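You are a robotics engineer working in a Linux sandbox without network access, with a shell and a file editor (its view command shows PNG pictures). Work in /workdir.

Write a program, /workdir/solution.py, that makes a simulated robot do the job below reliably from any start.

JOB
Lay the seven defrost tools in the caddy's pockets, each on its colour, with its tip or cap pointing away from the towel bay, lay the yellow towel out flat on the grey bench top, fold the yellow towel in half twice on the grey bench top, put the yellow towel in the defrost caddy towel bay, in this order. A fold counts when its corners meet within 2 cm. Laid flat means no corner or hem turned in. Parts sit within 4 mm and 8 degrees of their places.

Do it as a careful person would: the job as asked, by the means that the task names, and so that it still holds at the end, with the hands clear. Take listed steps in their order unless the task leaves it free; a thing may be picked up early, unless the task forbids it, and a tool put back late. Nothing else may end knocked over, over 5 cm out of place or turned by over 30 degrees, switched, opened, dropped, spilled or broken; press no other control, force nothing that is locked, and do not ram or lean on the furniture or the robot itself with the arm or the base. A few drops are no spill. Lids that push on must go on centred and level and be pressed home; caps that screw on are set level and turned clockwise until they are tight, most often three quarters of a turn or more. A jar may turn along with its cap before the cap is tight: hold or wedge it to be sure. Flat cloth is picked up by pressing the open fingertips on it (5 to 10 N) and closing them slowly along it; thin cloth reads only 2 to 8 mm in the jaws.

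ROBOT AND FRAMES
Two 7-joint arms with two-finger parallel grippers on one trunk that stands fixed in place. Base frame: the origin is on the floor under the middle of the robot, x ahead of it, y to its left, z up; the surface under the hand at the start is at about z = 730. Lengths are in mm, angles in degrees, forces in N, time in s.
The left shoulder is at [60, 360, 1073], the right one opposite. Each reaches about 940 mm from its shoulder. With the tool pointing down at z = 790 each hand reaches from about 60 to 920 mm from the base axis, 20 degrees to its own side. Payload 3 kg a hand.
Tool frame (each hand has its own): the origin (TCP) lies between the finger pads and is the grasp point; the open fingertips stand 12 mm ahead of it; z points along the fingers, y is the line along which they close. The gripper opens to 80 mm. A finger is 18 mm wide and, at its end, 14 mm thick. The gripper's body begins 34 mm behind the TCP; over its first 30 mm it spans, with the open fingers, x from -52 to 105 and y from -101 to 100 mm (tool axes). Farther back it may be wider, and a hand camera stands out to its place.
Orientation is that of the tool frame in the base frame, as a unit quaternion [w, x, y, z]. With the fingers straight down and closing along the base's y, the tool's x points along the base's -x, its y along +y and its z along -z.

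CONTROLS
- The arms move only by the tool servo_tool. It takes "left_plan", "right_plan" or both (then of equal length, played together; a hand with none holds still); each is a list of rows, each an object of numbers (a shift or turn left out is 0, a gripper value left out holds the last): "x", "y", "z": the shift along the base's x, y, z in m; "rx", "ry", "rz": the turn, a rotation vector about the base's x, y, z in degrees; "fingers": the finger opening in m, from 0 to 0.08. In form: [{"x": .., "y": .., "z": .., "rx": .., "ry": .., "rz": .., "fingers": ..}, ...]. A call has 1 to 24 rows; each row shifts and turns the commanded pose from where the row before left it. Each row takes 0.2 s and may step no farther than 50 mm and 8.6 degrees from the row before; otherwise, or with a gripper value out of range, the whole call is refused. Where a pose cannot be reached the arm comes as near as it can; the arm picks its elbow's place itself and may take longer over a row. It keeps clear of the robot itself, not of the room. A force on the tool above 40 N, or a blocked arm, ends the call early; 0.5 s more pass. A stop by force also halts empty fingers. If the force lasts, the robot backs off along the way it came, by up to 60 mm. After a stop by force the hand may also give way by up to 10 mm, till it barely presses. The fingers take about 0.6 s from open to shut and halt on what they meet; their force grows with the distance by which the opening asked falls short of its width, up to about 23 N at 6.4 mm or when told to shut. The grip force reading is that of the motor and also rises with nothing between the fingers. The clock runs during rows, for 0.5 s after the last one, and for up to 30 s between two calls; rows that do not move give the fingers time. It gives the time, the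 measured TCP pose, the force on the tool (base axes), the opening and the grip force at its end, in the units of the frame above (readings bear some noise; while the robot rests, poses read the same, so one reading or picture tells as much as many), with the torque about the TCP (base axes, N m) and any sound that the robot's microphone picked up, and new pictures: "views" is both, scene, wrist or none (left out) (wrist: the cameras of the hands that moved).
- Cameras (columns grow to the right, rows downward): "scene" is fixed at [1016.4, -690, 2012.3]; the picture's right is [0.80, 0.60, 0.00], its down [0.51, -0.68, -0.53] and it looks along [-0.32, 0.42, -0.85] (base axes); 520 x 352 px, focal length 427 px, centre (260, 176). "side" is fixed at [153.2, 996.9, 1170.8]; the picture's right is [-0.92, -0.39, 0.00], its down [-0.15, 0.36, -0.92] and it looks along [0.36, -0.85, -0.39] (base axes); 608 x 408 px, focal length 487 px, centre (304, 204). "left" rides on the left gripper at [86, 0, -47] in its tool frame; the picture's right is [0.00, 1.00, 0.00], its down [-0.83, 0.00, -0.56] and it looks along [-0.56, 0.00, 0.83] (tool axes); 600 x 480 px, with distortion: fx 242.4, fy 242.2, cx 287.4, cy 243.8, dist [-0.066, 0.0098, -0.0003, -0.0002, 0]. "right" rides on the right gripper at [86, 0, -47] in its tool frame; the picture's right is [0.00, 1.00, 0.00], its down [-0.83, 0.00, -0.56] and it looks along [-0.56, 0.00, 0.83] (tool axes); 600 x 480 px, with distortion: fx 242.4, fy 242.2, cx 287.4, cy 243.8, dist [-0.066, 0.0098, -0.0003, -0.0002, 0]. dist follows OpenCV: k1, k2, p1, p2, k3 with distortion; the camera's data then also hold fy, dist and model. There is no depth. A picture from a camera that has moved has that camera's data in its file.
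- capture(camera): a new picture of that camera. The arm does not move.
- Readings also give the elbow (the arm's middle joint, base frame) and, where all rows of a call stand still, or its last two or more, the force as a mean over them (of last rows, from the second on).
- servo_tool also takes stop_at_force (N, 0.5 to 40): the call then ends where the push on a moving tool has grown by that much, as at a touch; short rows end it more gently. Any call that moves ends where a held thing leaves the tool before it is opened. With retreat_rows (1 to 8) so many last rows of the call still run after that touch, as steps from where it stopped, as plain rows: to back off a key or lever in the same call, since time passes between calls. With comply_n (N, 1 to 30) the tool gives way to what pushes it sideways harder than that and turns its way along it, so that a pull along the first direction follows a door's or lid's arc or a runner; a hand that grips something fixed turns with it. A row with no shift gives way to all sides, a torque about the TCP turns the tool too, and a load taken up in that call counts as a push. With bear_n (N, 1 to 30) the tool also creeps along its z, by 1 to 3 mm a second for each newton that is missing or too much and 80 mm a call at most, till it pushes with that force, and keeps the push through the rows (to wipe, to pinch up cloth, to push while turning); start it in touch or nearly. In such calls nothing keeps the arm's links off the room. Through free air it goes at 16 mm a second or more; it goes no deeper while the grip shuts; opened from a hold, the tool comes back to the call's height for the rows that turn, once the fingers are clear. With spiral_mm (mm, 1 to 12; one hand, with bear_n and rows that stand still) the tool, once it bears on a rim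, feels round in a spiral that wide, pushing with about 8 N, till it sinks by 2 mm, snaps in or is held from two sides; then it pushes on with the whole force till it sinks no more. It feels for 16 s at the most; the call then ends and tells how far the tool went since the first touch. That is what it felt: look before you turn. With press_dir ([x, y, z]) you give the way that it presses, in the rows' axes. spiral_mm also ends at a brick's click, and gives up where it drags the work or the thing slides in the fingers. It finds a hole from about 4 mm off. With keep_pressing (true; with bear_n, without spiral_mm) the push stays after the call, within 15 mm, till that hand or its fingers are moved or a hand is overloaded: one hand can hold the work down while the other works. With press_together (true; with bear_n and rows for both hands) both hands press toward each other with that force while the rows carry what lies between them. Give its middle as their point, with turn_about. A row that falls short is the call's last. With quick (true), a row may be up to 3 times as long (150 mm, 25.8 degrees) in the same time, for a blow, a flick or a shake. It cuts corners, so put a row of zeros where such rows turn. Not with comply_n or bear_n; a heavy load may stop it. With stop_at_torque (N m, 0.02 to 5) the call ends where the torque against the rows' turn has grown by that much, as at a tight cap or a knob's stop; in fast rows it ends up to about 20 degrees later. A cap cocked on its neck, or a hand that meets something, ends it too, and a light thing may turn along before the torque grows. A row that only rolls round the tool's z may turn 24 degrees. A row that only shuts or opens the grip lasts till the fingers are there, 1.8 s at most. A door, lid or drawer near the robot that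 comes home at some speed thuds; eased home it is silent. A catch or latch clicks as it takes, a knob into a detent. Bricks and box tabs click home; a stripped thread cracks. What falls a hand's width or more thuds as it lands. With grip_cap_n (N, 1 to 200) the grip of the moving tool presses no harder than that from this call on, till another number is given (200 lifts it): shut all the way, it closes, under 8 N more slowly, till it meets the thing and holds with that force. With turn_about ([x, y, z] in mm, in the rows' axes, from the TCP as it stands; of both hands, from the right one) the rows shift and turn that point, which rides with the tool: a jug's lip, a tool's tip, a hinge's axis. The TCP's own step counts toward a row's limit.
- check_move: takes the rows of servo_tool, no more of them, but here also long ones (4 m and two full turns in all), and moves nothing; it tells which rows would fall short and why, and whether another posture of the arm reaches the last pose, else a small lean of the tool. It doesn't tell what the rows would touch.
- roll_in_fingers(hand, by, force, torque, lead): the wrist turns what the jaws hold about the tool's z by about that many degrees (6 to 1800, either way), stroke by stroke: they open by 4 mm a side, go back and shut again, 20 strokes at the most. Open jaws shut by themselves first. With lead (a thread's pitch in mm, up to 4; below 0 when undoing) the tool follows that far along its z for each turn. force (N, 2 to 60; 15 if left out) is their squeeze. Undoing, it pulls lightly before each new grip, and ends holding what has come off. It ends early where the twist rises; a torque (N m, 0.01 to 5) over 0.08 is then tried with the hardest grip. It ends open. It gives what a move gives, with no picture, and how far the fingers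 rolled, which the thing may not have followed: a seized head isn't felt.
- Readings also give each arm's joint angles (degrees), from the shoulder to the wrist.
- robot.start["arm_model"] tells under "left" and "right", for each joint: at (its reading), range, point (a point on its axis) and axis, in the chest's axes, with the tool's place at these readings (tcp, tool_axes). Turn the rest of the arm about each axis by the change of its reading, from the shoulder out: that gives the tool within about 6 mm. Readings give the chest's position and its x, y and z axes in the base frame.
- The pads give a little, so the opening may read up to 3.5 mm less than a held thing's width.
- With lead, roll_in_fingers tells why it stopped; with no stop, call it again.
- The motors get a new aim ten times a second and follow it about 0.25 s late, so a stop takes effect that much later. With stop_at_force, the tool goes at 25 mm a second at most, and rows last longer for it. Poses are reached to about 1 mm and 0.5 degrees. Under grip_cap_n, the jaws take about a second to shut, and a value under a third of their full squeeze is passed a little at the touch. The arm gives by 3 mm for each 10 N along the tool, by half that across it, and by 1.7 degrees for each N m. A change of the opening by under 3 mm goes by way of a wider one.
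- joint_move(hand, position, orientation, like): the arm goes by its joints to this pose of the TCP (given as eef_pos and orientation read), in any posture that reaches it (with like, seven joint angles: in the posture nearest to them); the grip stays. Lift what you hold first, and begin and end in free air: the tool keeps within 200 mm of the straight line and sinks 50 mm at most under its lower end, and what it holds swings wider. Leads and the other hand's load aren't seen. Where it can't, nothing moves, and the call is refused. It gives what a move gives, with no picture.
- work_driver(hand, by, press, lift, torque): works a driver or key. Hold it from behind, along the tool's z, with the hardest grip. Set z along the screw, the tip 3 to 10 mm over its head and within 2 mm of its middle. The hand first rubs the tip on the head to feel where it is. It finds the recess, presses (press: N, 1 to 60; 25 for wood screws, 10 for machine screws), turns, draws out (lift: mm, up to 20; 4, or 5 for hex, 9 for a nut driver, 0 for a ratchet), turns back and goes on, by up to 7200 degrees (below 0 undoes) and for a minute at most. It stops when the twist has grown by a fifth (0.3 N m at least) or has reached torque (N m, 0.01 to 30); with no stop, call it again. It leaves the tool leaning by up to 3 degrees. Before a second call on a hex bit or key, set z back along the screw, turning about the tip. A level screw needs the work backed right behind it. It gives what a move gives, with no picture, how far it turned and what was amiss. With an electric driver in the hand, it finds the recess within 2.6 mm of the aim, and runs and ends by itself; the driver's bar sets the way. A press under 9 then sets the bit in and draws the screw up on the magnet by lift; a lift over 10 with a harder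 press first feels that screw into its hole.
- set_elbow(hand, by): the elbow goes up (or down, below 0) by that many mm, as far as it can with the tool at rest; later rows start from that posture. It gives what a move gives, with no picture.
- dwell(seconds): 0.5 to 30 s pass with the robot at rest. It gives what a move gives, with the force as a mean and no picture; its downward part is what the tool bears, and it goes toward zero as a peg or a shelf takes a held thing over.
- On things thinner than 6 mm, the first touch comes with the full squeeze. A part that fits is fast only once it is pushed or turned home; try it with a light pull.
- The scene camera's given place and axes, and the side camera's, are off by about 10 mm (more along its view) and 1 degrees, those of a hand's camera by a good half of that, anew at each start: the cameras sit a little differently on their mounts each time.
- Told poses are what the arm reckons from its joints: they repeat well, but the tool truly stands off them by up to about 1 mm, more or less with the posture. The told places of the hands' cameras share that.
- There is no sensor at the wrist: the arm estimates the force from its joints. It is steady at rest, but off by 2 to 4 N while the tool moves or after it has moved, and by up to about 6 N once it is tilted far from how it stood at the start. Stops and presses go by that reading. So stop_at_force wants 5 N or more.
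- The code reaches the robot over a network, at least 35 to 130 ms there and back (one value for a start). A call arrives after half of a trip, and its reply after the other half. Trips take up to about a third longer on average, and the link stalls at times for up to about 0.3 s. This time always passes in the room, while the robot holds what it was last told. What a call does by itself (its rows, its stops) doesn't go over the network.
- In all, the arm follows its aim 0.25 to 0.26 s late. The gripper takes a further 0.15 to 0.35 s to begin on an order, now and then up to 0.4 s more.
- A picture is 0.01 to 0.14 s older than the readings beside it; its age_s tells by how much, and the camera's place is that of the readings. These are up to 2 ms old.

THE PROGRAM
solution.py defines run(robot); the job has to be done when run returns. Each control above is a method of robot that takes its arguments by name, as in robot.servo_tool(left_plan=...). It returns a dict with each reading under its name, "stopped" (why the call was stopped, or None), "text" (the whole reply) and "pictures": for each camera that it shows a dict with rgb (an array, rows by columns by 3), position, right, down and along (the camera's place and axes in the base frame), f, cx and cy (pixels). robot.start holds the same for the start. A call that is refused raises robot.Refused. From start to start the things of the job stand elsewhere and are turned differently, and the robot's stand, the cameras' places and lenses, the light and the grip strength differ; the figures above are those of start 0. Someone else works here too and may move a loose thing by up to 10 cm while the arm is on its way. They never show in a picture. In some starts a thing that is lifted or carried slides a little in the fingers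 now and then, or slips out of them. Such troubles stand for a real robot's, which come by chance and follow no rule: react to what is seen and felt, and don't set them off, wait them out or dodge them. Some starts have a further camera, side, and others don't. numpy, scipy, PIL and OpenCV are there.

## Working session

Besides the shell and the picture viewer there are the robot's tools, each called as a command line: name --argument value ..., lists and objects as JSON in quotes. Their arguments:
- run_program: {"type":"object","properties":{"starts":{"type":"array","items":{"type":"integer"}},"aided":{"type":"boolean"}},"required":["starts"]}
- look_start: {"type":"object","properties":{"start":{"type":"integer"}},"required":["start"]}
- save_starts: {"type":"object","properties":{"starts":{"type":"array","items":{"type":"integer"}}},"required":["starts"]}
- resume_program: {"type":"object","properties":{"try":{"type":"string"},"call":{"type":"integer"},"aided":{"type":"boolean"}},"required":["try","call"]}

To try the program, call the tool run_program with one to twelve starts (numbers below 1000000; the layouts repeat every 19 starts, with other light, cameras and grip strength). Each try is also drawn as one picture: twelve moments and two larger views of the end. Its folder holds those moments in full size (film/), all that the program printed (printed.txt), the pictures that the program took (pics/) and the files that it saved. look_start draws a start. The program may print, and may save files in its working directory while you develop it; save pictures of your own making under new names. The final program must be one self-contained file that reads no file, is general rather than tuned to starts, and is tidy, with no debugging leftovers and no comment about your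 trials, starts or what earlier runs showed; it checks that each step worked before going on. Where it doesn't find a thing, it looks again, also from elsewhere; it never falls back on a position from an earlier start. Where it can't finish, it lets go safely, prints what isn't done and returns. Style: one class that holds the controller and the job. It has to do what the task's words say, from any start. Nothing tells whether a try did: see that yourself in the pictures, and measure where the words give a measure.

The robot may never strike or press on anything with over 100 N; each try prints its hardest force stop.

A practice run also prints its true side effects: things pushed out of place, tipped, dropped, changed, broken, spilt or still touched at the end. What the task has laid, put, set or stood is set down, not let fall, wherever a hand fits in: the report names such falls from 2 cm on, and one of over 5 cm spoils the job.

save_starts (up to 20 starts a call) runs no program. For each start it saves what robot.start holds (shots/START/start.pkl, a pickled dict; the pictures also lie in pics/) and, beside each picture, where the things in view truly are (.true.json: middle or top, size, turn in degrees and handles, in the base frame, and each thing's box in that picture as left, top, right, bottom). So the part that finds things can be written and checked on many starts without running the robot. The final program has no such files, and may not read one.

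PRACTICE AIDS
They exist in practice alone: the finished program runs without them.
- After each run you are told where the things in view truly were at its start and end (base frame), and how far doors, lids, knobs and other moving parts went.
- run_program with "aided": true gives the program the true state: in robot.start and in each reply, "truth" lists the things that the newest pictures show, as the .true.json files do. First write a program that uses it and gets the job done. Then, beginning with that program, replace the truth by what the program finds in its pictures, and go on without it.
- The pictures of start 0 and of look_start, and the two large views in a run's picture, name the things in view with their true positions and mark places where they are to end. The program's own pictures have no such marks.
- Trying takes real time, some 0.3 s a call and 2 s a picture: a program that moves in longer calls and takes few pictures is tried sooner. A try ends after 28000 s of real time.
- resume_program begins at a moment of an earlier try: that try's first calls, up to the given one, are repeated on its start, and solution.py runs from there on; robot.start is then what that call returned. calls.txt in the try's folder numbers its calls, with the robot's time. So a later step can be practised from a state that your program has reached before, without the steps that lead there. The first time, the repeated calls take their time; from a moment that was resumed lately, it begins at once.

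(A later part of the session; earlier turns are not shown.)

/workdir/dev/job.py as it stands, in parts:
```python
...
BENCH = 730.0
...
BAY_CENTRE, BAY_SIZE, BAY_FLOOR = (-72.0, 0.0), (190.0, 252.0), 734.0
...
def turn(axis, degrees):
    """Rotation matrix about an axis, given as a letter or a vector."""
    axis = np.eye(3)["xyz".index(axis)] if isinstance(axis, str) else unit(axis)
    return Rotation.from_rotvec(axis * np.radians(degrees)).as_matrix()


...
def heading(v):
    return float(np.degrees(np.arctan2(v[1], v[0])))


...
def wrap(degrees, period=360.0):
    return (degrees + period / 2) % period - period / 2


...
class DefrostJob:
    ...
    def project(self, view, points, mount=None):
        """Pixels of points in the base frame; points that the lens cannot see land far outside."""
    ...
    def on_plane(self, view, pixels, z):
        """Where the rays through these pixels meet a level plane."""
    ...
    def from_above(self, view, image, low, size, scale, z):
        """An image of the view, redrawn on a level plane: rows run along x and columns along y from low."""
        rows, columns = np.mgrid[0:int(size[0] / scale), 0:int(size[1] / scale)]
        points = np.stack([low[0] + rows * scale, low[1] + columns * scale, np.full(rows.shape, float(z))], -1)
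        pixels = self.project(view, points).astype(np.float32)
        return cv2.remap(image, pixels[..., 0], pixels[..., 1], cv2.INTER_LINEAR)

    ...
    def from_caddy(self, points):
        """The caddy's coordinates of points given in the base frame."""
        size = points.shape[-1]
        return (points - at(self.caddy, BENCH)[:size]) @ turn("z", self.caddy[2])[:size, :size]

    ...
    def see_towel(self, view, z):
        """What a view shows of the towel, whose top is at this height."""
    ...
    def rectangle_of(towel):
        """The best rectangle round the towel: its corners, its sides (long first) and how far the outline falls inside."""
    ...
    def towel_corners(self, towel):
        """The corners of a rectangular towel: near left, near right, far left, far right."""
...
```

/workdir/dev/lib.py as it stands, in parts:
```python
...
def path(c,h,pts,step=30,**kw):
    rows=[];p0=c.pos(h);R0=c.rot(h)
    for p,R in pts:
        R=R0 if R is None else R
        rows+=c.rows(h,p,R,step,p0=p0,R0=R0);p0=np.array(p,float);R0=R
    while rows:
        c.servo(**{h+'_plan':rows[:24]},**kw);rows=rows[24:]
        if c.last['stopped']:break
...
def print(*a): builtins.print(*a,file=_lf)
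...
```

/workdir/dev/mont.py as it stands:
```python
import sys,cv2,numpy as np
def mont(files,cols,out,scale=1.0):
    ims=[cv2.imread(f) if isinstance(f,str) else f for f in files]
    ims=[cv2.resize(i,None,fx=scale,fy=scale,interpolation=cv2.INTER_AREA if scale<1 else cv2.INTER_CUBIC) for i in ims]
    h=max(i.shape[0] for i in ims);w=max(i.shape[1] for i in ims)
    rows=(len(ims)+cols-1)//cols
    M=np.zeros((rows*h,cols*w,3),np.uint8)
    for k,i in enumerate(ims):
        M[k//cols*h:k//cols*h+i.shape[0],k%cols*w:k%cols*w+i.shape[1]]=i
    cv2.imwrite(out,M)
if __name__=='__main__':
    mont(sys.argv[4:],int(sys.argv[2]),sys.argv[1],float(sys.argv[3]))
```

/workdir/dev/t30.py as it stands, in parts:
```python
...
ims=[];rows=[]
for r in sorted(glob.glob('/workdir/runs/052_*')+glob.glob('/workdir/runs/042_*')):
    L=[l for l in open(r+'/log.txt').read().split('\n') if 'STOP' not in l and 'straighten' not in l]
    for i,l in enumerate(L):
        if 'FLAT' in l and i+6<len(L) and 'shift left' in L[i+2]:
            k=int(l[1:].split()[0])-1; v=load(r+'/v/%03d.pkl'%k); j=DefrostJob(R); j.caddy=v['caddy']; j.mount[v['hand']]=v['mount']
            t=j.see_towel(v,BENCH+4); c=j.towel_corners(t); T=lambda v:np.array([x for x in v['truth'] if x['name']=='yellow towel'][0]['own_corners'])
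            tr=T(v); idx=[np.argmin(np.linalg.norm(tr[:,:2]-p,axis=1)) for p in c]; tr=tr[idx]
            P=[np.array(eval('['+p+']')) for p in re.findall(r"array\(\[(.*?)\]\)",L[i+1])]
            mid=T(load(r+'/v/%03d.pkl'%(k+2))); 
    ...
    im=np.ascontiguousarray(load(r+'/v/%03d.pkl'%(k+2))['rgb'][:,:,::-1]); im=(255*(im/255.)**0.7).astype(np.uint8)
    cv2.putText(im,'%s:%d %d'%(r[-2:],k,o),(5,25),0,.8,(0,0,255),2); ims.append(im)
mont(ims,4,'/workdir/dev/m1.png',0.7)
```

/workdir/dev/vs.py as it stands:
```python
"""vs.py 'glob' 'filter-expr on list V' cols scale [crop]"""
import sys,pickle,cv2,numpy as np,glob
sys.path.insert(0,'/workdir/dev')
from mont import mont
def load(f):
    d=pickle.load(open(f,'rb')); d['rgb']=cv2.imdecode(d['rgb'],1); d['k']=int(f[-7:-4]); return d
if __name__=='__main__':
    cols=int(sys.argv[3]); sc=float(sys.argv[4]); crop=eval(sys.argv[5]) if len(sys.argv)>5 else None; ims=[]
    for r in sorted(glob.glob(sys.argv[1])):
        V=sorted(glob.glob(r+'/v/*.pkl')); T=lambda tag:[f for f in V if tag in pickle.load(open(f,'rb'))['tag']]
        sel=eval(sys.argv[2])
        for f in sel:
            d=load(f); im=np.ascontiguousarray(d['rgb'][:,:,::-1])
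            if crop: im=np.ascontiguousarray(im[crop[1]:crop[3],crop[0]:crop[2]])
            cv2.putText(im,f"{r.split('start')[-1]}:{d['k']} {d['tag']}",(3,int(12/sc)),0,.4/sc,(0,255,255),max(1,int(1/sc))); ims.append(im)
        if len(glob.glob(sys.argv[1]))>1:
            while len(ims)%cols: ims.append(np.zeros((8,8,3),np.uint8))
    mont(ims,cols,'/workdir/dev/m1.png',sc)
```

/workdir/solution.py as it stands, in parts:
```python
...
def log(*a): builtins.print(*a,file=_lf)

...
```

```bash
cd /workdir; cat dev/e12.py dev/e8.py dev/harness.py dev/e11.py dev/sol.sh dev/lg.sh dev/cat.py
```

```text
from e8 import *
class Z(Y):
    cap=2500
    def tick(s):
        if time.time()-s.t0>s.cap: raise KeyboardInterrupt
    def next_cloth_step(s,*a): s.tick(); r=super().next_cloth_step(*a); s.say('step',r[0],'%.2f'%a[0]['share']); return r
    def offs(s): return super().offs() if s.robot.truth.get('yellow towel') else ''
    def find_towel(s,e,*a,**k):
        return Y.find_towel(s,e,*a,**k) if a else DefrostJob.find_towel(s,e)
    def close(s,t,hand,tag):
        m,y=s.frame(t); s.tag=tag; s.look(hand,m+(45,55),160.,0.,ahead=14.)
        s.tag=tag+'side'; s.look(hand,m+(70,85),130.,200. if hand=='right' else -160.,pitch=-5.,ahead=14.)
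    def lay_flat(s,e):
        s.__dict__.pop('order',None); s.tag='flat'; t=super().lay_flat(e); s.say('FLAT',s.rectangle_of(t)[1:]); return t
    def take_folded(s,t):
        m,y=s.frame(t); s.tag='corner'; s.look('right',m+(45,55),160.,0.,ahead=14.); return super().take_folded(t)
    def see_in_bay(s):
        s.tag='bay'; t=super().see_in_bay()
        if t and s.fresh:
            b,sd,f=s.rectangle_of(t); s.say('LANDED',sd,'fault %.0f'%f,s.from_caddy(b.mean(0))-BAY_CENTRE,s.offs()); s.fresh=False
            m,y=s.frame(t); s.tag='cornerbay'; s.look('left',m+(45,45),160.,0.,ahead=14.)
        return t
    fresh=False
    def put_in_bay(s,t): s.fresh=True; super().put_in_bay(t)
def go(robot):
    j=Z(robot)
    def f():
        j.calibrate()
        try:
            while True:
                j.say('PACKED',j.pack_towel())
                if time.time()-j.t0>j.cap-700: return
                j.clear_bay()
        except KeyboardInterrupt: pass
    guard(f)
from harness import *
from e3 import nextvar
class Y(Dev):
    def offs(s):
        c=np.array(s.tw()[0]); ext=np.ptp(c[:,1])*(not hasattr(s,'order'))
        if ext>200:
            c=c[np.argsort(-c[:,1])]; return [(p[np.argmax(p[:,2])]-p[np.argmin(p[:,2])]).tolist() for p in (c[:2],c[2:])]
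        if not hasattr(s,'order'): s.order=np.argsort(c[:,2])
        c=c[s.order]; return 'gap %.0f'%max(np.linalg.norm((p-q)[:2]) for p in c for q in c),c[0].tolist(),(c[1:]-c[0]).tolist()
    def snap(s,tag,hand=None):
        if hand: s.tag=tag; s.photograph(hand)
        else: s.robot.capture(camera='scene')
        s.say('SNAP',tag,s.offs())
    def find_towel(s,e,*a,**k):
        s.tag='towel'; t=DefrostJob.find_towel(s,e,*a,**k); b,sd,f=s.rectangle_of(t); s.say('SEEN',sd,'fault %.0f'%f,s.offs() if t['share']<.7 else ''); return t
    def f1(s,towel,sh=0.,b=30.,wide=2.):
        corners=s.towel_corners(towel); grips,targets={},{}
        for index,hand in enumerate(HANDS):
            near,far=corners[index],corners[2+index]
            way,along,far_along=unit(far-near),unit(corners[1-index]-near),unit(corners[3-index]-far)
            grips[hand]=(near+HEM_GRIP[0]*way+HEM_GRIP[1]*along,heading(along),way)
            targets[hand]=(far-b*way+(HEM_GRIP[1]-wide)*far_along+sh*unit(corners[2]-corners[3]),heading(far_along),far)
        s.hop("right",at(grips["right"][0],BENCH+150.),down(grips["right"][1]),tolerance=60.)
        s.take(grips,44.); s.lay_over(targets,1,14.); s.park("left")
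        return s.find_towel((corners.mean(0)+corners[2:].mean(0))/2,300.,2)
    def f2(s,t,a=22.,b=40.,w=56.,n=12.,roll=7.,inn=65.,dx=-6.):
        c=s.towel_corners(t); l=unit(c[2]-c[3]); x=toward(heading(l)-90)
        s.pinch({'right':(c[3]-inn*x+a*l,heading(x),l)},w,2,n,roll)
        s.lay_over({'right':(c[2]-(inn-dx)*x-b*l,heading(x),c[2])},2,20.)
        return s.find_towel((c.mean(0)+c[[0,2]].mean(0))/2,260.,4)
    def frame(s,t):
        c=s.towel_corners(t); b,_,_=s.rectangle_of(t); yaw=wrap(heading(b[1]-b[0]),90.); return b.mean(0),yaw
    def stroke(s,t,a,b,z=None,n=4.,hand='right',yaw=0.,w=0.):
        m,y=s.frame(t); R=turn('z',y)[:2,:2]; a,b=m+R@np.array(a,float),m+R@np.array(b,float)
        s.hop(hand,at(a,BENCH+70),down(yaw),fingers=w)
        if z is None:
            s.travel({hand:[(at(a,BENCH+TIP+20),None)]},step=15.); s.press([hand],n); z0=s.position(hand)[2]
            s.travel({hand:[(at(b,z0),None)]},step=8.,bear_n=n)
        else:
            s.travel({hand:[(at(a,BENCH+TIP+z),None)]},step=15.,settle=1); s.travel({hand:[(at(b,BENCH+TIP+z),None)]},step=8.)
        s.say('  stroke end',s.position(hand),s.force(hand))
        s.travel({hand:[(s.position(hand)+60*UP,None)]},step=20.); s.snap('stroked')
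    def tr(s,t,g=(30.,55.),out=-125.,tip=(-75.,-100.),w=60.,n=24.,low=30.,dest=None,short=5.,n3=0.,roll=0.,extra=0.,marks=None):
        m,y=s.frame(t); R=turn('z',y)[:2,:2]; g=np.array(g,float); tip=np.array(tip,float); hang=np.linalg.norm(tip-g); d=unit(tip-g)
        yaw=wrap(out+90,180.); s.park('right')
        s.pinch({'left':(m+R@g,yaw+y,toward(out+y))},w,4,n,roll); s.snap('pinched')
        c=s.in_caddy(BAY_CENTRE)[:2] if dest is None else np.array(dest,float); floor=BAY_FLOOR if dest is None else BENCH
        first,end,Q=c+tip-short*d,c+g-extra*d,down(yaw); p=m+R@g
        s.carry({'left':[(at(p+.3*hang*(R@d),BENCH+30+.6*hang),down(yaw+y)),(at(p+.6*hang*(R@d),BENCH+hang+75),down(yaw+y)),(at(first,BENCH+hang+75),Q)]},settle=2)
        s.snap('hang'); s.tag='hang'; s.photograph('left')
        if marks: s.carry({'left':[(at(first,floor+hang+12),Q)]+[(at(end+a*d,floor+z),Q) for a,z in marks]},step=18.)
        else: s.carry({'left':[(at(first,floor+hang+12),Q),(at(first+.55*(end-first),floor+low+.5*(hang-low)),Q),(at(end,floor+low+8),Q),(at(end,floor+low),Q)]},step=18.)
        s.snap('down','left')
        if n3: s.press(['left'],n3); s.servo(left_plan=[{'fingers':x} for x in (.03,.05,.07)],bear_n=n3)
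        s.let_go(['left'],70.); s.tag='bay'; t=s.see_towel(s.look('left',c,280.),floor+12); b,sd,f=s.rectangle_of(t); m,y=s.frame(t)
        s.say('LANDED',sd,'fault %.0f yaw %.0f'%(f,y),m-c,s.offs()); return t
def go(robot,code,run='017_start18'):
    j=Y(robot); j.recall(run); code=nextvar(code) if isinstance(code,list) else code; log('CODE',code)
    guard(lambda:exec(code,{'j':j,'np':np}))
import sys,time,pickle,builtins,os,functools
import numpy as np, cv2
sys.path.insert(0,'/workdir/dev')
import job
from job import *
_lf=open('log.txt','a',buffering=1)
def log(*a): builtins.print(*a,file=_lf)
job.print=log
np.set_printoptions(precision=1,suppress=True,linewidth=200)
class Spy:
    def __init__(s,r): s.r=r; s.n=0; s.start=r.start; s.Refused=r.Refused; s.truth={}; s.note(r.start); s.time=0
    def note(s,rep):
        for t in rep.get('truth') or []: s.truth[t['name']]=t
        s.time=rep.get('time',0)
    def __getattr__(s,k):
        f=getattr(s.r,k)
        def g(**kw):
            s.n+=1; rep=f(**kw); s.note(rep); s.last=rep
            if rep.get('stopped'): log('   STOP',s.n,rep['stopped'][:110])
            return rep
        return g
class Dev(DefrostJob):
    trace=('pinch','draw_out','spread','fold_once','is_flat')
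    def __init__(s,robot):
        super().__init__(Spy(robot)); s.t0=time.time(); s.k=0; s.tag=''; s.most=10; s.p=dict(b=30.,arch=[(.06,.1),(.2,.22),(.4,.31),(.6,.32),(.8,.23),(.94,.09),(1.,0.)],a2=22.,b2=41.,w2=56.,roll=7.,n3=10.); os.makedirs('v',exist_ok=True)
    def photograph(s,hand):
        v=super().photograph(hand); d=dict(v); d['truth']=s.robot.last.get('truth'); d['tag']=s.tag; d['n']=s.robot.n
        d['mount']=s.mount[hand].copy(); d['caddy']=s.caddy; d['rgb']=cv2.imencode('.png',v['rgb'])[1]
        pickle.dump(d,open('v/%03d.pkl'%s.k,'wb')); v['k']=s.k; s.k+=1
        return v
    def say(s,*a): log('[%d c%d t%.0f r%.0f]'%(s.k,s.robot.n,s.robot.time,time.time()-s.t0),*a)
    def tw(s):
        t=s.robot.truth.get('yellow towel')
        return (np.array(t['own_corners']).astype(int).tolist(),t['lies_open']) if t else None
    def find_towel(s,e,*a,**k):
        s.tag='towel'; t=super().find_towel(e,*a,**k); b,sd,f=s.rectangle_of(t)
        s.say('towel area %.2f'%(t['share']),sd,'fault %.0f'%f,[(c['at'].astype(int).tolist(),int(c['angle']),'S' if c['square'] else '') for c in t['corners']]); log('      truth',s.tw())
        return t
    def pinch(s,grips,*a,**k):
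        r=super().pinch(grips,*a,**k); s.say('  pinch',r,[(h,s.position(h),round(g[1]),s.opening(h),s.state[h+'_grasp_force']) for h,g in grips.items()]); return r
    def turn_over(s,e,ends): s.say('TURN',e['at'],ends); return super().turn_over(e,ends)
    def follow(s,paths,**k):
        try: return super().follow(paths,**k)
        except Trouble:
            for h in paths: log('      FAIL',h,'want',paths[h][-1][0],'at',s.position(h),s.state[h+'_joint angles'],s.state[h+'_elbow'])
            log('      ',[l for l in s.state['text'].split('\n') if 'short' in l or 'reach' in l]); raise
    def draw_out(s,t,tip): s.say('DRAW',tip and tip['at']); return super().draw_out(t,tip)
    def spread(s,grips,finals,*a): s.say('SPREAD',[g[0] for g in grips.values()],a); return super().spread(grips,finals,*a)
    def corner_shift(s,h,e,l):
        s.tag='shift'; r=super().corner_shift(h,e,l); s.say('  shift',h,e,r,s.tw()[0]); return r
    def lay_over(s,T,*a): super().lay_over(T,*a); s.say('  laid',[s.position(h) for h in T])
    def park(s,h):
        e=s.state[h+'_joint angles']; n=s.has_drifted(h); super().park(h)
        if n: log('      straighten',h,e,s.state[h+'_joint angles'])
    def calibrate(s):
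        s.tag='cal'; super().calibrate(); s.say('CAL',s.caddy.round(2).tolist(),{h:m.round(2).tolist() for h,m in s.mount.items()}); s.keep()
    def keep(s): pickle.dump((s.caddy,s.mount),open('cal.pkl','wb'))
    def recall(s,run): s.caddy,s.mount=pickle.load(open('/workdir/runs/%s/cal.pkl'%run,'rb')); s.keep()
    def true_caddy(s):
        b=s.robot.truth['defrost caddy towel bay']; s.caddy=np.array([b['top'][0]+72,b['top'][1],0.])
def guard(f):
    import traceback
    try: f()
    except Exception: log(traceback.format_exc()); builtins.print(traceback.format_exc()[-90:])
from e8 import *
class V(Y):
    def carry(s,paths,**k):
        try: super().carry(paths,**k)
        finally:
            s.say('  carried',[(s.position(h),paths[h][-1][0],s.state[h+'_joint angles']) for h in paths]); log(s.state['text'][:700])
    def see_in_bay(s):
        s.tag='bay'; t=super().see_in_bay(); b,sd,f=s.rectangle_of(t); s.say('LANDED',sd,'fault %.0f'%f,s.from_caddy(b.mean(0))-BAY_CENTRE,s.offs()); return t
def go(robot,code,run='017_start18'):
    j=V(robot); j.recall(run); code=nextvar(code) if isinstance(code,list) else code; log('CODE',code)
    guard(lambda:exec(code,{'j':j,'np':np}))
#!/bin/bash
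printf "import sys\nsys.path.insert(0,'/workdir/dev')\nfrom $1 import *\ndef run(robot):\n    $2\n" > /workdir/solution.py
#!/bin/bash
for r in "$@"; do echo "== $r"; grep -v -e truth -e '^ *File' -e '\^\^' -e '^    [a-z]' -e Traceback $r/log.txt | sed 's/array//g; s/np\.//g; s/stopped in //; s/the force on the tool passed its limit at//; s/(the readings.*//; s/; the commanded.*//; s/  */ /g' | cut -c1-${W:-170}; done
import sys,re
s=open('/workdir/dev/job.py').read().replace('def run(robot):','def real(robot):')
for n in sys.argv[1:]:
    t=open('/workdir/dev/%s.py'%n).read()
    t=re.sub(r'^(from (job|harness|e\d+) import .*|import job|sys.path.insert.*)\n','',t,flags=re.M).replace('job.print=log','')
    s+='\n'+t
s+='''
def run(robot):
    if not robot.start.get('truth'): return real(robot)
    globals()['print']=log; go(robot)
'''
open('/workdir/solution.py','w').write(s)
```

```bash
cd /workdir; cat > dev/t31.py <<'E'
import sys,glob,re,pickle,numpy as np,cv2
sys.path.insert(0,'/workdir/dev')
from job import *
from vs import load
from mont import mont
np.set_printoptions(precision=0,suppress=True,linewidth=200,sign=' ')
class R: start={}
rows=[]
tag=sys.argv[1]
for r in sorted(glob.glob('/workdir/runs/052_*')):
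    for f in sorted(glob.glob(r+'/v/*.pkl')):
        if pickle.load(open(f,'rb'))['tag']!=tag: continue
        v=load(f); j=DefrostJob(R); j.caddy=v['caddy']; j.mount[v['hand']]=v['mount']
        T=[x for x in v['truth'] if x['name']=='yellow towel']
        if not T: continue
        c=np.array(T[0]['own_corners']); gap=max(np.linalg.norm((p-q)[:2]) for p in c for q in c)
        if gap>60: continue
        m=c.mean(0); low=m[:2]-(45,45)
        im=j.from_above(v,v['rgb'],low,(80,80),0.25,m[2]+2)
        g=im.astype(np.float32); g=np.clip(g/np.percentile(g[...,0],95)*240,0,255).astype(np.uint8)
        im=np.ascontiguousarray(g[:,:,::-1])
        for n,p in enumerate(c[np.argsort(c[:,2])]):
            q=j.on_plane(v,j.project(v,p),m[2]+2)[0]; px=((q[:2]-low)/0.25)[::-1].astype(int)
            cv2.circle(im,tuple(int(a) for a in px),3,[(255,0,0),(0,160,0),(0,0,255),(255,0,255)][n],-1)
        cv2.putText(im,'%s:%d gap %d'%(r[-2:],v['k'],gap),(5,18),0,.6,(0,0,255),2)
        rows.append((gap,im))
rows.sort(key=lambda r:r[0]); print(len(rows))
mont([r[1] for r in rows],6,'/workdir/dev/m1.png',0.9)
E
python3 dev/t31.py cornerbay
```

```text
22
```

View /workdir/dev/m1.png

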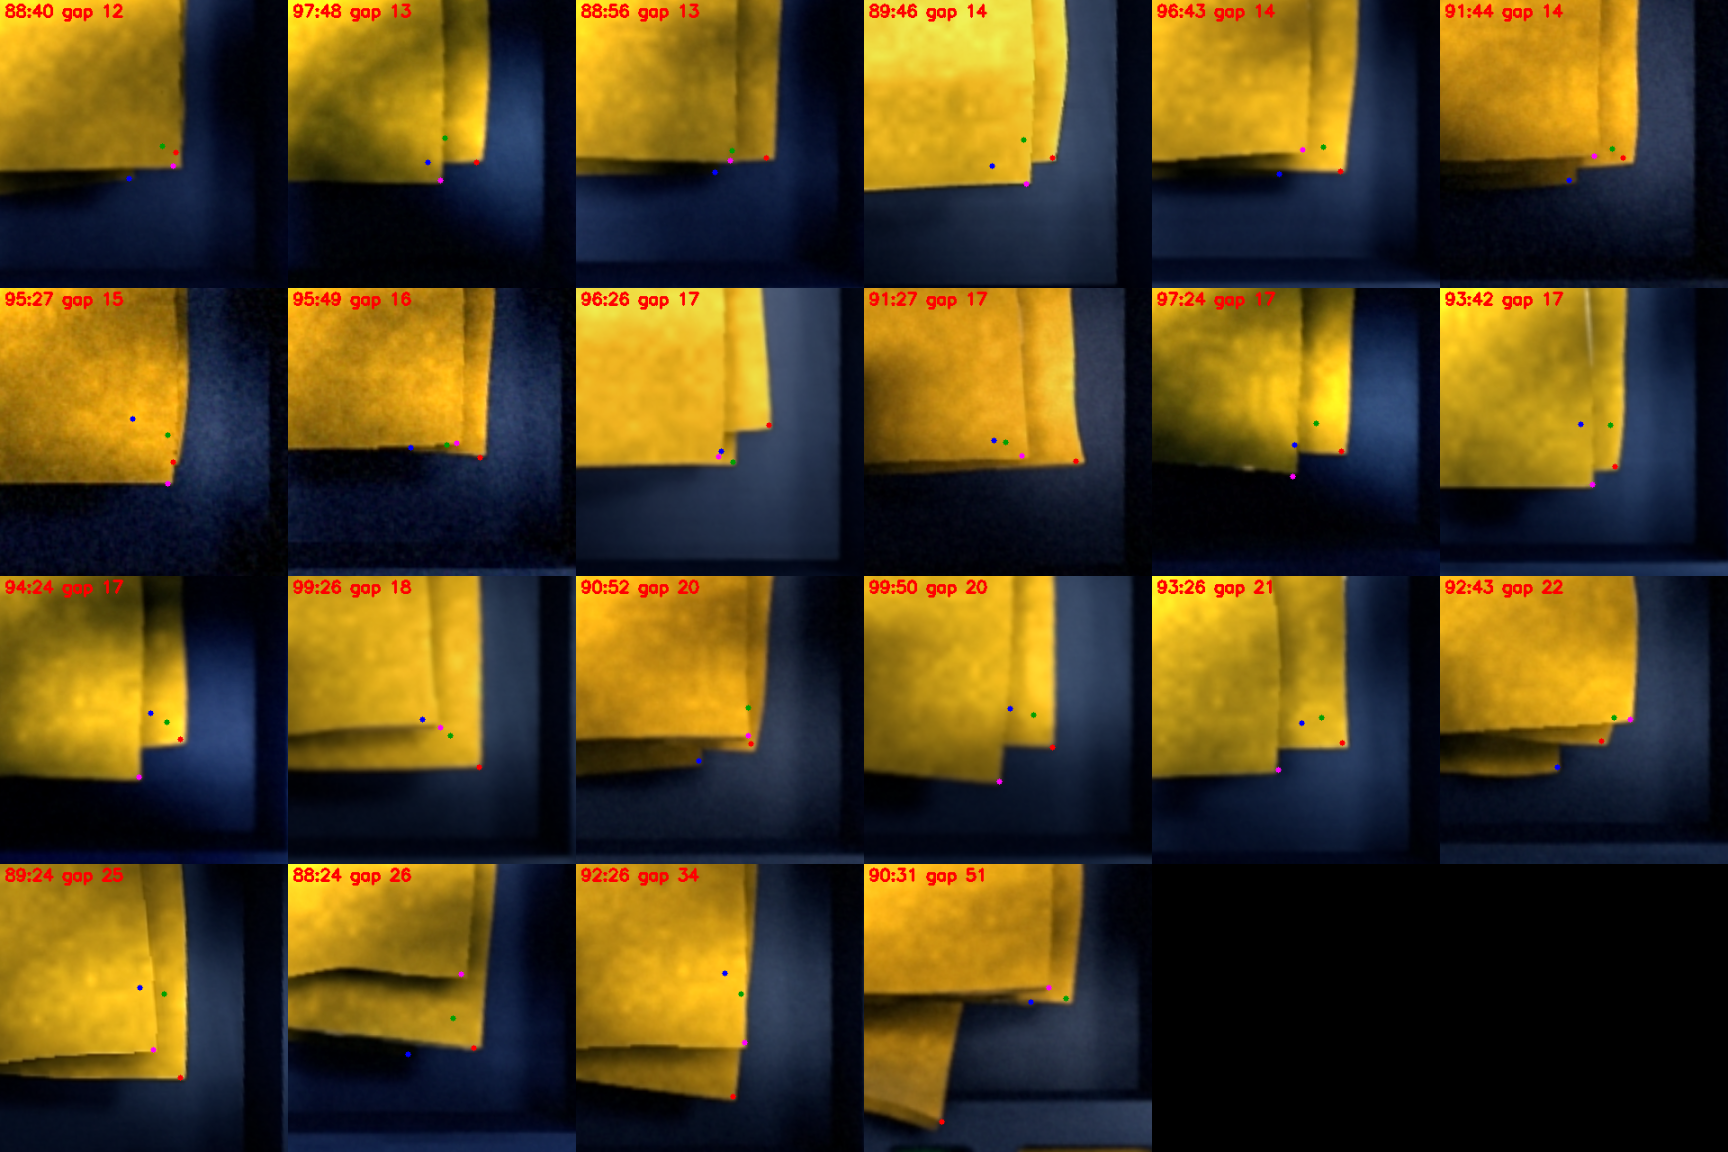

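```bash
cd /workdir; cat > dev/t32.py <<'E'
import sys,glob,re,pickle,numpy as np,cv2
sys.path.insert(0,'/workdir/dev')
from job import *
from vs import load
from mont import mont
np.set_printoptions(precision=0,suppress=True,linewidth=200,sign=' ')
class R: start={}
rows=[]
def meas(j,v,z):
    t=j.see_towel(v,z)
    if not t: return None
    b,sd,f=j.rectangle_of(t); m=b.mean(0); yaw=wrap(heading(b[1]-b[0]),90.); o=(t['outline']-m)@turn('z',yaw)[:2,:2]
    def ext(ax,c): s=o[np.abs(o[:,1-ax]-c)<5,ax]; return np.ptp(s) if len(s) else 0
    return t,m,yaw,[*sd,f,ext(0,70),ext(0,0),ext(0,-70),ext(1,50),ext(1,0),ext(1,-50)]
for r in sorted(sum([glob.glob('/workdir/runs/%s_*'%a) for a in sys.argv[1:]],[])):
    F=sorted(glob.glob(r+'/v/*.pkl')); tags=[pickle.load(open(f,'rb'))['tag'] for f in F]
    for i,f in enumerate(F):
        if tags[i]!='cornerbay': continue
        v=load(F[i-1]); j=DefrostJob(R); j.caddy=v['caddy']; j.mount[v['hand']]=v['mount']
        T=[x for x in v['truth'] if x['name']=='yellow towel']
        c=np.array(T[0]['own_corners']); gap=max(np.linalg.norm((p-q)[:2]) for p in c for q in c)
        if gap>60: continue
        t,m,yaw,a=meas(j,v,BAY_FLOOR+12); c=c[np.argsort(c[:,2])]
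        k=max(q for q in range(i) if tags[q]=='corner'); k=max(q for q in range(k) if tags[q]=='towel'); v2=load(F[k]); j.mount[v2['hand']]=v2['mount']
        t2,m2,yaw2,a2=meas(j,v2,BENCH+16); c2=np.array([x for x in v2['truth'] if x['name']=='yellow towel'][0]['own_corners']); c2=c2[np.argsort(c2[:,2])]; g2=max(np.linalg.norm((p-q)[:2]) for p in c2 for q in c2)
        rows.append((gap,'%s:%d gap %2.0f'%(r[-2:],i,gap),np.array(a),j.from_caddy(m)-BAY_CENTRE,(c[:,:2]-m).ravel(),'| %2.0f'%g2,np.array(a2[:3]),(c2[:,:2]-m2).ravel()))
for r in sorted(rows,key=lambda r:r[0]): print(*r[1:])
E
python3 dev/t32.py 052
```

```text
88:40 gap 13 [ 203.  156.   21.  145.  155.  144.  198.  200.  195.] [-0.  1.] [ 68.  88.  58.  96.  59.  97.  62.  94.] | 12 [ 205.  154.    9.] [  70.   95.   67.  101.   62.  104.   60.   99.]
97:48 gap 13 [ 214.  147.   17.  147.  143.  144.  209.  205.  207.] [-7.  1.] [  71.   91.   63.   94.   69.  101.   72.   88.] | 12 [ 204.  153.   11.] [ 73.  87.  69.  94.  72.  99.  68.  93.]
88:56 gap 13 [ 214.  150.   31.  148.  141.  127.  208.  202.  198.] [-10.   4.] [ 78.  85.  70.  89.  72.  97.  70.  84.] | 12 [ 209.  150.   15.] [  75.   89.   74.   93.   70.  100.   67.   91.]
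89:46 gap 14 [ 214.  145.   15.  142.  143.  143.  208.  205.  203.] [-2.  3.] [  62.   87.   54.   95.   59.  101.   65.   90.] | 12 [ 207.  156.   16.] [ 72.  86.  67.  94.  68.  97.  65.  94.]
96:43 gap 15 [ 216.  148.   23.  147.  148.  141.  212.  207.  205.] [-5.  1.] [ 76.  85.  67.  96.  73.  99.  66.  86.] | 15 [ 207.  148.   12.] [  78.   88.   75.   98.   72.  102.   68.   93.]
91:44 gap 15 [ 215.  149.   23.  147.  148.  139.  208.  206.  203.] [-0.  2.] [  72.   88.   62.   99.   64.  100.   62.   88.] | 14 [ 206.  153.   15.] [ 79.  89.  74.  97.  72.  98.  66.  93.]
95:27 gap 16 [ 207.  153.   11.  149.  152.  153.  201.  199.  203.] [-10.   3.] [ 60.  84.  64.  93.  71.  93.  75.  89.] |  8 [ 204.  152.    8.] [ 70.  92.  68.  95.  69.  99.  63.  94.]
95:49 gap 16 [ 208.  147.   22.  145.  146.  139.  207.  199.  199.] [-8. -0.] [ 75.  82.  73.  91.  75.  98.  70.  90.] | 13 [ 206.  151.    9.] [  72.   90.   70.   95.   68.  102.   65.   90.]
96:26 gap 17 [ 206.  150.   20.  147.  147.  140.  206.  196.  196.] [-7. -2.] [  70.   92.   72.   93.   61.  101.   69.   86.] | 19 [ 205.  153.   12.] [  71.   97.   70.   97.   56.  108.   66.   93.]
91:27 gap 17 [ 211.  140.   15.  138.  138.  137.  211.  208.  205.] [-1.  0.] [  60.   87.   60.   89.   64.  104.   62.   88.] | 19 [ 209.  151.   12.] [  64.   86.   73.   84.   76.  101.   63.   87.]
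97:24 gap 17 [ 212.  153.   18.  152.  148.  148.  209.  207.  200.] [-3. -2.] [  75.   91.   67.   95.   74.  100.   78.   83.] | 10 [ 205.  151.   10.] [  71.   93.   70.   95.   70.  101.   71.   91.]
93:42 gap 17 [ 203.  150.   16.  149.  149.  141.  201.  201.  200.] [ 5.  0.] [ 55.  92.  55.  99.  66.  98.  70.  90.] |  9 [ 201.  150.    8.] [ 73.  94.  72.  97.  73.  98.  73.  89.]
94:24 gap 18 [ 204.  152.   18.  152.  144.  143.  202.  200.  197.] [ 2. -0.] [  58.   96.   60.   98.   64.  100.   73.   86.] |  8 [ 200.  148.   10.] [ 72.  92.  74.  95.  69.  96.  73.  89.]
99:26 gap 18 [ 210.  143.   15.  141.  139.  138.  209.  207.  204.] [ 4.  1.] [  57.   91.   61.   97.   69.  103.   57.   89.] | 18 [ 204.  151.   10.] [ 71.  90.  73.  95.  80.  97.  66.  86.]
90:52 gap 21 [ 216.  148.   22.  142.  147.  141.  205.  206.  208.] [ 3.  3.] [ 70.  82.  54.  95.  64.  94.  61.  90.] | 13 [ 205.  155.   11.] [ 70.  87.  66.  95.  69.  98.  64.  98.]
99:50 gap 21 [ 203.  153.   16.  150.  151.  144.  202.  199.  198.] [-3.  3.] [ 62.  88.  63.  93.  71.  96.  79.  80.] | 16 [ 204.  152.   10.] [  67.   94.   70.   93.   70.  102.   73.   86.]
93:26 gap 22 [ 210.  147.   18.  144.  146.  140.  208.  204.  202.] [ 2.  1.] [  55.   94.   53.   98.   60.  102.   66.   81.] | 15 [ 204.  148.   10.] [ 73.  92.  74.  93.  73.  98.  72.  83.]
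92:43 gap 23 [ 208.  150.   22.  139.  149.  143.  201.  199.  204.] [ 6.  7.] [ 73.  76.  58.  92.  64.  87.  57.  92.] | 17 [ 203.  156.    9.] [  74.   89.   70.  100.   69.   99.   61.  100.]
89:24 gap 26 [ 208.  151.   15.  147.  145.  146.  203.  203.  206.] [ 0.  1.] [  45.   94.   47.   99.   70.  100.   62.   91.] | 18 [ 202.  156.   11.] [ 70.  90.  71.  93.  82.  94.  65.  89.]
88:24 gap 27 [ 210.  145.   20.  145.  132.  127.  204.  206.  205.] [ 2.  1.] [ 76.  78.  64.  89.  71.  92.  51.  88.] | 23 [ 203.  153.   11.] [  69.   90.   66.   98.   71.  100.   48.   98.]
92:26 gap 34 [ 209.  153.   23.  152.  140.  137.  199.  202.  201.] [-3.  5.] [ 48.  91.  54.  94.  82.  90.  66.  91.] | 18 [ 202.  161.   13.] [ 62.  93.  64.  99.  80.  96.  62.  98.]
90:31 gap 51 [ 216.  161.   35.  159.  158.  141.  205.  213.  210.] [15. -0.] [  54.   93.   53.  103.   85.   63.   50.   91.] | 13 [ 208.  152.    9.] [  72.   91.   71.   98.   74.  102.   65.   93.]
```

```bash
cd /workdir; cat > dev/t33.py <<'E'
import sys,glob,re,pickle,numpy as np,cv2
sys.path.insert(0,'/workdir/dev')
from job import *
from vs import load
np.set_printoptions(precision=0,suppress=True,linewidth=220,sign=' ')
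class R: start={}
A=[]
f=lambda a:'('+','.join('%3.0f'%x for x in a)+')'
for r in sorted(sum([glob.glob('/workdir/runs/%s_*'%a) for a in sys.argv[1:]],[])):
    L=[l for l in open(r+'/log.txt').read().split('\n') if 'STOP' not in l and 'straighten' not in l]
    for i,l in enumerate(L):
        if 'FLAT' in l and i+6<len(L) and 'shift left' in L[i+2]:
            k=int(l[1:].split()[0])-1; v=load(r+'/v/%03d.pkl'%k); j=DefrostJob(R); j.caddy=v['caddy']; j.mount[v['hand']]=v['mount']
            t=j.see_towel(v,BENCH+4); c=j.towel_corners(t); T=lambda v:np.array([x for x in v['truth'] if x['name']=='yellow towel'][0]['own_corners'])
            tr=T(v); idx=[np.argmin(np.linalg.norm(tr[:,:2]-p,axis=1)) for p in c]; tr=tr[idx]
            G=lambda s:[np.array(eval('['+re.sub(r'(?<=[\d.])\s+(?=[-\d])',',',p.replace(',',' ').strip())+']')) for p in re.findall(r"array\(\[(.*?)\]\)",s)]
            P=G(L[i+1]); laid=G([x for x in L[i+3:i+7] if 'laid' in x][0])
            fin=[x for x in L[i+3:i+7] if 'SEEN' in x][0]; v2=load(r+'/v/%03d.pkl'%(int(fin[1:].split()[0])-1)); e=T(v2)
            mid=T(load(r+'/v/%03d.pkl'%(k+2))); e=e[np.argsort(-e[:,1])]; mid=mid[np.argsort(-mid[:,1])]; off=[];low=[];up=[]
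            for a,b in ((e[:2],mid[:2]),(e[2:],mid[2:])):
                bot=b[np.argmin(b[:,2])]; n=np.argmin(np.linalg.norm(a-bot,axis=1)+(a[:,2]>736)*8); off.append((a[1-n]-a[n])[:2]); low.append(a[n][:2]); up.append(a[1-n][:2])
            t2=j.see_towel(v2,BENCH+8); b,sd,fl=j.rectangle_of(t2)
            print(r[-2:],'%2d'%k,'grip',f(P[0][:2]-tr[0,:2]),f(P[1][:2]-tr[1,:2]),'hand-low',f(laid[0][:2]-low[0]),f(laid[1][:2]-low[1]),'hand-up',f(laid[0][:2]-up[0]),f(laid[1][:2]-up[1]),'off',f(off[0]),f(off[1]),f([*sd,fl]),'skew',f(tr[2:,1]-tr[:2,1]),'len',f([tr[0,1]-tr[1,1],tr[2,1]-tr[3,1]]))
            A.append(np.concatenate([P[0][:2]-tr[0,:2],P[1][:2]-tr[1,:2],laid[0][:2]-low[0],laid[1][:2]-low[1],laid[0][:2]-up[0],laid[1][:2]-up[1],off[0],off[1]]))
A=np.array(A); np.set_printoptions(precision=1); print(np.median(A,0)); print(1.48*np.median(np.abs(A-np.median(A,0)),0))
E
python3 dev/t33.py 052
```

```text
88 16 grip ( 14,-23) ( 13, 25) hand-low (-33,-16) (-40, 34) hand-up (-25,-24) (-59, 14) off ( -8,  8) ( 19, 20) (407,157, 16) skew (  4, -4) len (387,395)
88 32 grip ( 14,-24) ( 17, 24) hand-low (-35,-16) (-29, 36) hand-up (-30,-22) (-33, 23) off ( -5,  6) (  4, 13) (411,151, 12) skew (  4,  0) len (392,396)
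88 48 grip ( 15,-24) ( 17, 27) hand-low (-32,-13) (-30, 36) hand-up (-29,-19) (-31, 26) off ( -3,  6) (  1, 10) (411,151, 10) skew (  0, -5) len (392,397)
89 16 grip ( 13,-25) (  9, 24) hand-low (-30,-18) (-40, 30) hand-up (-28,-22) (-56, 18) off ( -2,  4) ( 16, 12) (408,154, 13) skew ( -2, -6) len (390,394)
89 38 grip ( 14,-26) ( 10, 26) hand-low (-35,-18) (-27, 35) hand-up (-29,-26) (-33, 21) off ( -6,  9) (  6, 14) (418,151, 13) skew (  5,  1) len (393,397)
90 23 grip ( 15,-28) ( 12, 29) hand-low (-34,-19) (-28, 37) hand-up (-27,-25) (-33, 25) off ( -7,  6) (  5, 12) (420,151, 14) skew (  7,  5) len (392,394)
90 44 grip ( 14,-24) ( 13, 22) hand-low (-28,-16) (-32, 33) hand-up (-20,-23) (-34, 18) off ( -8,  7) (  2, 15) (415,153, 15) skew (  4, -5) len (389,398)
91 19 grip ( 14,-23) ( 15, 30) hand-low (-24,-19) (-27, 36) hand-up (-32,-19) (-41, 29) off (  8,  0) ( 14,  7) (409,151, 12) skew ( -2,-10) len (390,398)
91 36 grip ( 16,-26) ( 14, 27) hand-low (-28,-18) (-26, 37) hand-up (-21,-26) (-36, 23) off ( -7,  8) ( 10, 14) (417,150, 13) skew (  3, -2) len (393,398)
92 18 grip ( 12,-24) ( 10, 22) hand-low (-28,-20) (-45, 32) hand-up (-28,-26) (-60, 12) off (  0,  6) ( 15, 19) (413,160, 19) skew (  7, -2) len (387,396)
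92 35 grip ( 13,-28) ( 14, 18) hand-low (-34,-16) (-25, 38) hand-up (-29,-26) (-31, 19) off ( -5, 11) (  6, 19) (418,152, 12) skew (  0, -5) len (390,395)
93 18 grip ( 15,-26) ( 12, 31) hand-low (-35,-17) (-29, 34) hand-up (-30,-17) (-33, 28) off ( -5,  0) (  4,  6) (414,148, 11) skew (  7, -1) len (389,397)
93 34 grip ( 16,-25) ( 14, 28) hand-low (-33,-17) (-31, 32) hand-up (-31,-21) (-31, 26) off ( -2,  4) (  0,  6) (408,152, 11) skew (  0, -3) len (393,396)
94 16 grip ( 14,-25) ( 12, 26) hand-low (-30,-18) (-33, 33) hand-up (-29,-21) (-31, 25) off ( -1,  3) ( -2,  8) (405,148,  9) skew ( -3, -5) len (393,395)
94 34 grip ( 14,-28) ( 14, 26) hand-low (-33,-20) (-26, 33) hand-up (-28,-26) (-34, 25) off ( -5,  7) (  8,  8) (415,148, 12) skew (  1,  2) len (395,394)
95 18 grip ( 14,-24) ( 16, 26) hand-low (-34,-17) (-24, 37) hand-up (-31,-21) (-30, 24) off ( -3,  4) (  6, 13) (409,152, 13) skew (  0, -1) len (394,395)
95 40 grip ( 12,-22) ( 15, 29) hand-low (-32,-15) (-27, 34) hand-up (-28,-22) (-33, 27) off ( -4,  7) (  6,  7) (412,152, 10) skew (  1, -2) len (392,395)
96 17 grip ( 14,-23) ( 13, 26) hand-low (-32,-18) (-27, 31) hand-up (-29,-20) (-20, 25) off ( -3,  2) ( -7,  6) (407,152, 11) skew (  6,  3) len (393,396)
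96 35 grip ( 15,-27) ( 13, 26) hand-low (-34,-15) (-27, 36) hand-up (-29,-25) (-34, 25) off ( -5, 10) (  7, 11) (418,149, 14) skew (  3,  1) len (393,395)
97 16 grip ( 13,-25) ( 10, 30) hand-low (-30,-22) (-33, 33) hand-up (-27,-25) (-31, 26) off ( -3,  3) ( -2,  7) (409,149,  6) skew (  7, 15) len (398,390)
97 40 grip ( 12,-26) ( 11, 29) hand-low (-34,-20) (-28, 33) hand-up (-24,-26) (-27, 23) off (-10,  6) ( -1, 10) (419,149, 11) skew (  6, 13) len (397,390)
98 27 grip ( 15,-29) ( 10, 24) hand-low (-31,-18) (-37, 33) hand-up (-31,-28) (-54, 14) off (  0, 10) ( 17, 19) (410,156, 17) skew (  1, -2) len (391,394)
99 18 grip ( 11,-24) ( 12, 27) hand-low (-32,-15) (-41, 34) hand-up (-31,-21) (-56, 24) off ( -1,  6) ( 15,  9) (408,154, 14) skew (-11,-14) len (391,394)
99 41 grip ( 11,-24) ( 12, 28) hand-low (-28,-22) (-31, 32) hand-up (-29,-21) (-30, 27) off (  1, -1) ( -1,  5) (402,150,  6) skew ( -3, -5) len (394,396)
[ 14.  -24.7  12.9  26.3 -32.1 -17.6 -28.8  33.6 -28.7 -22.5 -32.8  24.6  -3.5   6.    6.   10.5]
[ 1.3  1.9  1.7  3.   2.8  2.5  3.8  2.8  1.5  3.8  3.1  2.7  3.   3.   8.1  5.2]
```

```bash
cd /workdir; cat > dev/t34.py <<'E'
import sys,glob,re,pickle,numpy as np,cv2
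sys.path.insert(0,'/workdir/dev')
from job import *
from vs import load
from mont import mont
class R: start={}
f=lambda a:'('+','.join('%3.0f'%x for x in a)+')'
ims=[]
for r in sorted(sum([glob.glob('/workdir/runs/%s_*'%a) for a in sys.argv[1:]],[])):
    L=[l for l in open(r+'/log.txt').read().split('\n') if 'STOP' not in l and 'straighten' not in l]
    for i,l in enumerate(L):
        if 'FLAT' in l and i+6<len(L) and 'shift left' in L[i+2]:
            k=int(l[1:].split()[0])-1; v=load(r+'/v/%03d.pkl'%k); j=DefrostJob(R); j.caddy=v['caddy']; j.mount[v['hand']]=v['mount']
            t=j.see_towel(v,BENCH+4); c=j.towel_corners(t); T=lambda v:np.array([x for x in v['truth'] if x['name']=='yellow towel'][0]['own_corners'])
            tr=T(v); idx=[np.argmin(np.linalg.norm(tr[:,:2]-p,axis=1)) for p in c]; tr=tr[idx]
            G=lambda s:[np.array(eval('['+re.sub(r'(?<=[\d.])\s+(?=[-\d])',',',p.replace(',',' ').strip())+']')) for p in re.findall(r"array\(\[(.*?)\]\)",s)]
            P=G(L[i+1]); laid=G([x for x in L[i+3:i+7] if 'laid' in x][0])
            fin=[x for x in L[i+3:i+7] if 'SEEN' in x][0]; v2=load(r+'/v/%03d.pkl'%(int(fin[1:].split()[0])-1)); e=T(v2)
            e=e[np.argsort(-e[:,1])]; ov=[(a[:,0].max()-p[0]) for a,p in ((e[:2],laid[0]),(e[2:],laid[1]))]
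            sp=[x for x in L[:i] if 'SPREAD' in x][-1]; a=eval(re.sub(r'np.float64','',sp[sp.index('] (')+2:]))
            op=re.findall(r"\), -?\d+, ([\d.]+)",L[i+1])
            print(r[-2:],'%2d'%k,'away' if a[4]>a[3] else 'tow ','z',f(tr[:,2]-730),'sides',f([np.linalg.norm((tr[2+q]-tr[q])[:2]) for q in (0,1)]),'open',op,'ahead',f(ov),'near',f(tr[1,:2]),'***' if ov[1]>50 else '')
            ims.append((ov[1],r,k,j.from_above(v,v['rgb'],tr[1,:2]-(25,25),(110,110),.5,734)))
ims.sort(key=lambda x:-x[0]); out=[]
for o,r,k,im in ims[:24]:
    g=im.astype(np.float32); g=np.clip(g/np.percentile(g[...,0],95)*240,0,255).astype(np.uint8); im=np.ascontiguousarray(g[:,:,::-1]); cv2.putText(im,'%s:%d %d'%(r[-2:],k,o),(5,18),0,.6,(0,0,255),2); out.append(im)
mont(out,8,'/workdir/dev/m1.png',0.9)
E
python3 dev/t34.py 042 052
```

```text
76 18 tow  z (  3, 12,  4,  3) sides (296,277) open ['4.6', '4.2'] ahead ( 34, 18) near (346,-451) 
77 22 away z (  3,  3,  3,  3) sides (286,294) open ['4.3', '4.1'] ahead ( 30, 32) near (349,-461) 
77 38 tow  z (  4, 12,  5,  7) sides (291,294) open ['4.3', '6.2'] ahead ( 32, 33) near (345,-449) 
78 16 tow  z (  3,  8,  8,  3) sides (294,293) open ['4.1', '4.3'] ahead ( 26, 33) near (346,-450) 
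78 37 tow  z (  3,  3,  3,  3) sides (294,292) open ['4.7', '5.2'] ahead ( 34, 64) near (345,-451) ***
79 23 tow  z (  8, 16, 13,  3) sides (289,292) open ['4.3', '5.8'] ahead ( 28, 32) near (433,-452) 
80 19 tow  z (  3,  3,  6,  3) sides (293,296) open ['4.6', '4.6'] ahead ( 29, 32) near (431,-455) 
80 38 tow  z (  5, 12,  3,  3) sides (298,284) open ['3.5', '4.1'] ahead ( 10, 40) near (438,-453) 
81 16 tow  z (  4,  3,  3,  8) sides (295,293) open ['4.1', '4.4'] ahead ( 34, 34) near (346,-452) 
81 37 tow  z (  5,  3,  3,  9) sides (296,292) open ['4.1', '5.1'] ahead ( 35, 33) near (345,-450) 
82 16 tow  z (  3,  9,  9,  3) sides (290,294) open ['4.7', '4.0'] ahead ( 30, 55) near (346,-450) ***
82 38 tow  z (  3,  3, 11,  3) sides (292,294) open ['4.7', '4.7'] ahead ( 29, 33) near (346,-452) 
83 15 tow  z (  3,  3,  3,  3) sides (295,287) open ['4.6', '4.1'] ahead ( 34, 30) near (349,-504) 
83 35 tow  z (  3,  4, 10,  3) sides (292,294) open ['3.2', '4.3'] ahead ( 30, 34) near (347,-501) 
84 19 away z (  3,  3,  3,  3) sides (289,296) open ['4.3', '4.0'] ahead ( 32, 32) near (347,-460) 
84 40 tow  z (  3,  3,  3,  5) sides (295,291) open ['4.1', '4.1'] ahead ( 36, 31) near (345,-449) 
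85 18 tow  z (  5,  3,  3,  3) sides (292,295) open ['4.5', '3.1'] ahead ( 29, 23) near (388,-400) 
85 39 tow  z (  5,  3,  9,  3) sides (292,296) open ['4.5', '4.5'] ahead ( 30, 32) near (379,-404) 
86 16 tow  z (  3,  9,  7,  3) sides (293,282) open ['6.0', '4.6'] ahead ( 31, 11) near (393,-402) 
86 37 tow  z (  3,  3,  5,  3) sides (293,295) open ['6.0', '4.8'] ahead ( 32, 32) near (380,-400) 
87 25 tow  z (  3,  8,  3,  3) sides (294,291) open ['4.5', '4.5'] ahead ( 34, 35) near (434,-455) 
87 42 tow  z (  3,  3,  5,  5) sides (296,292) open ['4.2', '4.5'] ahead ( 34, 34) near (433,-448) 
88 16 tow  z (  3,  7,  3,  3) sides (292,294) open ['4.9', '4.0'] ahead ( 33, 59) near (344,-502) ***
88 32 tow  z (  6,  3,  3,  6) sides (294,293) open ['4.9', '6.1'] ahead ( 35, 33) near (346,-501) 
88 48 tow  z (  4,  3,  7,  3) sides (292,295) open ['4.8', '4.6'] ahead ( 32, 31) near (345,-501) 
89 16 tow  z (  3,  7,  3,  3) sides (292,291) open ['4.6', '4.9'] ahead ( 30, 56) near (380,-502) ***
89 38 tow  z (  3,  3,  3,  9) sides (295,292) open ['4.4', '4.4'] ahead ( 35, 33) near (382,-502) 
90 23 tow  z (  3,  3,  3,  3) sides (297,287) open ['4.5', '4.5'] ahead ( 34, 33) near (350,-449) 
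90 44 tow  z (  3,  3,  3,  3) sides (290,294) open ['4.2', '4.5'] ahead ( 28, 34) near (345,-449) 
91 19 tow  z (  3,  9, 12,  3) sides (288,292) open ['4.4', '4.9'] ahead ( 32, 41) near (433,-450) 
91 36 tow  z (  3,  4,  3,  4) sides (295,293) open ['4.4', '4.4'] ahead ( 28, 36) near (431,-452) 
92 18 tow  z (  4,  8,  9,  3) sides (293,292) open ['4.4', '4.1'] ahead ( 28, 60) near (385,-450) ***
92 35 tow  z (  3,  3,  3, 12) sides (295,289) open ['4.1', '4.1'] ahead ( 34, 31) near (381,-447) 
93 18 tow  z (  3,  4,  3,  3) sides (295,289) open ['4.7', '4.2'] ahead ( 35, 33) near (384,-502) 
93 34 tow  z (  4,  3,  3,  6) sides (293,296) open ['6.2', '4.6'] ahead ( 33, 31) near (379,-502) 
94 16 tow  z (  3,  3, 10,  3) sides (291,294) open ['4.6', '4.3'] ahead ( 30, 33) near (345,-403) 
94 34 tow  z (  3,  3,  3, 11) sides (294,292) open ['4.3', '4.3'] ahead ( 33, 34) near (343,-404) 
95 18 tow  z (  5,  3,  4, 11) sides (295,291) open ['4.8', '4.2'] ahead ( 34, 30) near (345,-453) 
95 40 tow  z (  4,  3,  3,  7) sides (294,293) open ['4.4', '4.2'] ahead ( 32, 33) near (344,-453) 
96 17 tow  z (  4,  9,  5,  6) sides (289,296) open ['4.5', '3.2'] ahead ( 32, 27) near (353,-456) 
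96 35 tow  z (  3,  3,  3, 10) sides (295,292) open ['4.5', '4.2'] ahead ( 34, 34) near (343,-452) 
97 16 away z (  3,  3,  3,  3) sides (293,291) open ['4.4', '4.9'] ahead ( 30, 33) near (359,-468) 
97 40 away z (  3,  3,  3,  8) sides (290,291) open ['4.2', '4.2'] ahead ( 34, 28) near (350,-466) 
98 27 tow  z (  3,  6,  8,  4) sides (294,295) open ['4.8', '4.1'] ahead ( 31, 54) near (432,-451) ***
99 18 tow  z (  3,  5,  8,  3) sides (291,281) open ['4.2', '5.6'] ahead ( 32, 56) near (425,-452) ***
99 41 tow  z (  3,  3, 12,  5) sides (291,294) open ['4.2', '4.2'] ahead ( 29, 31) near (430,-454) 
```

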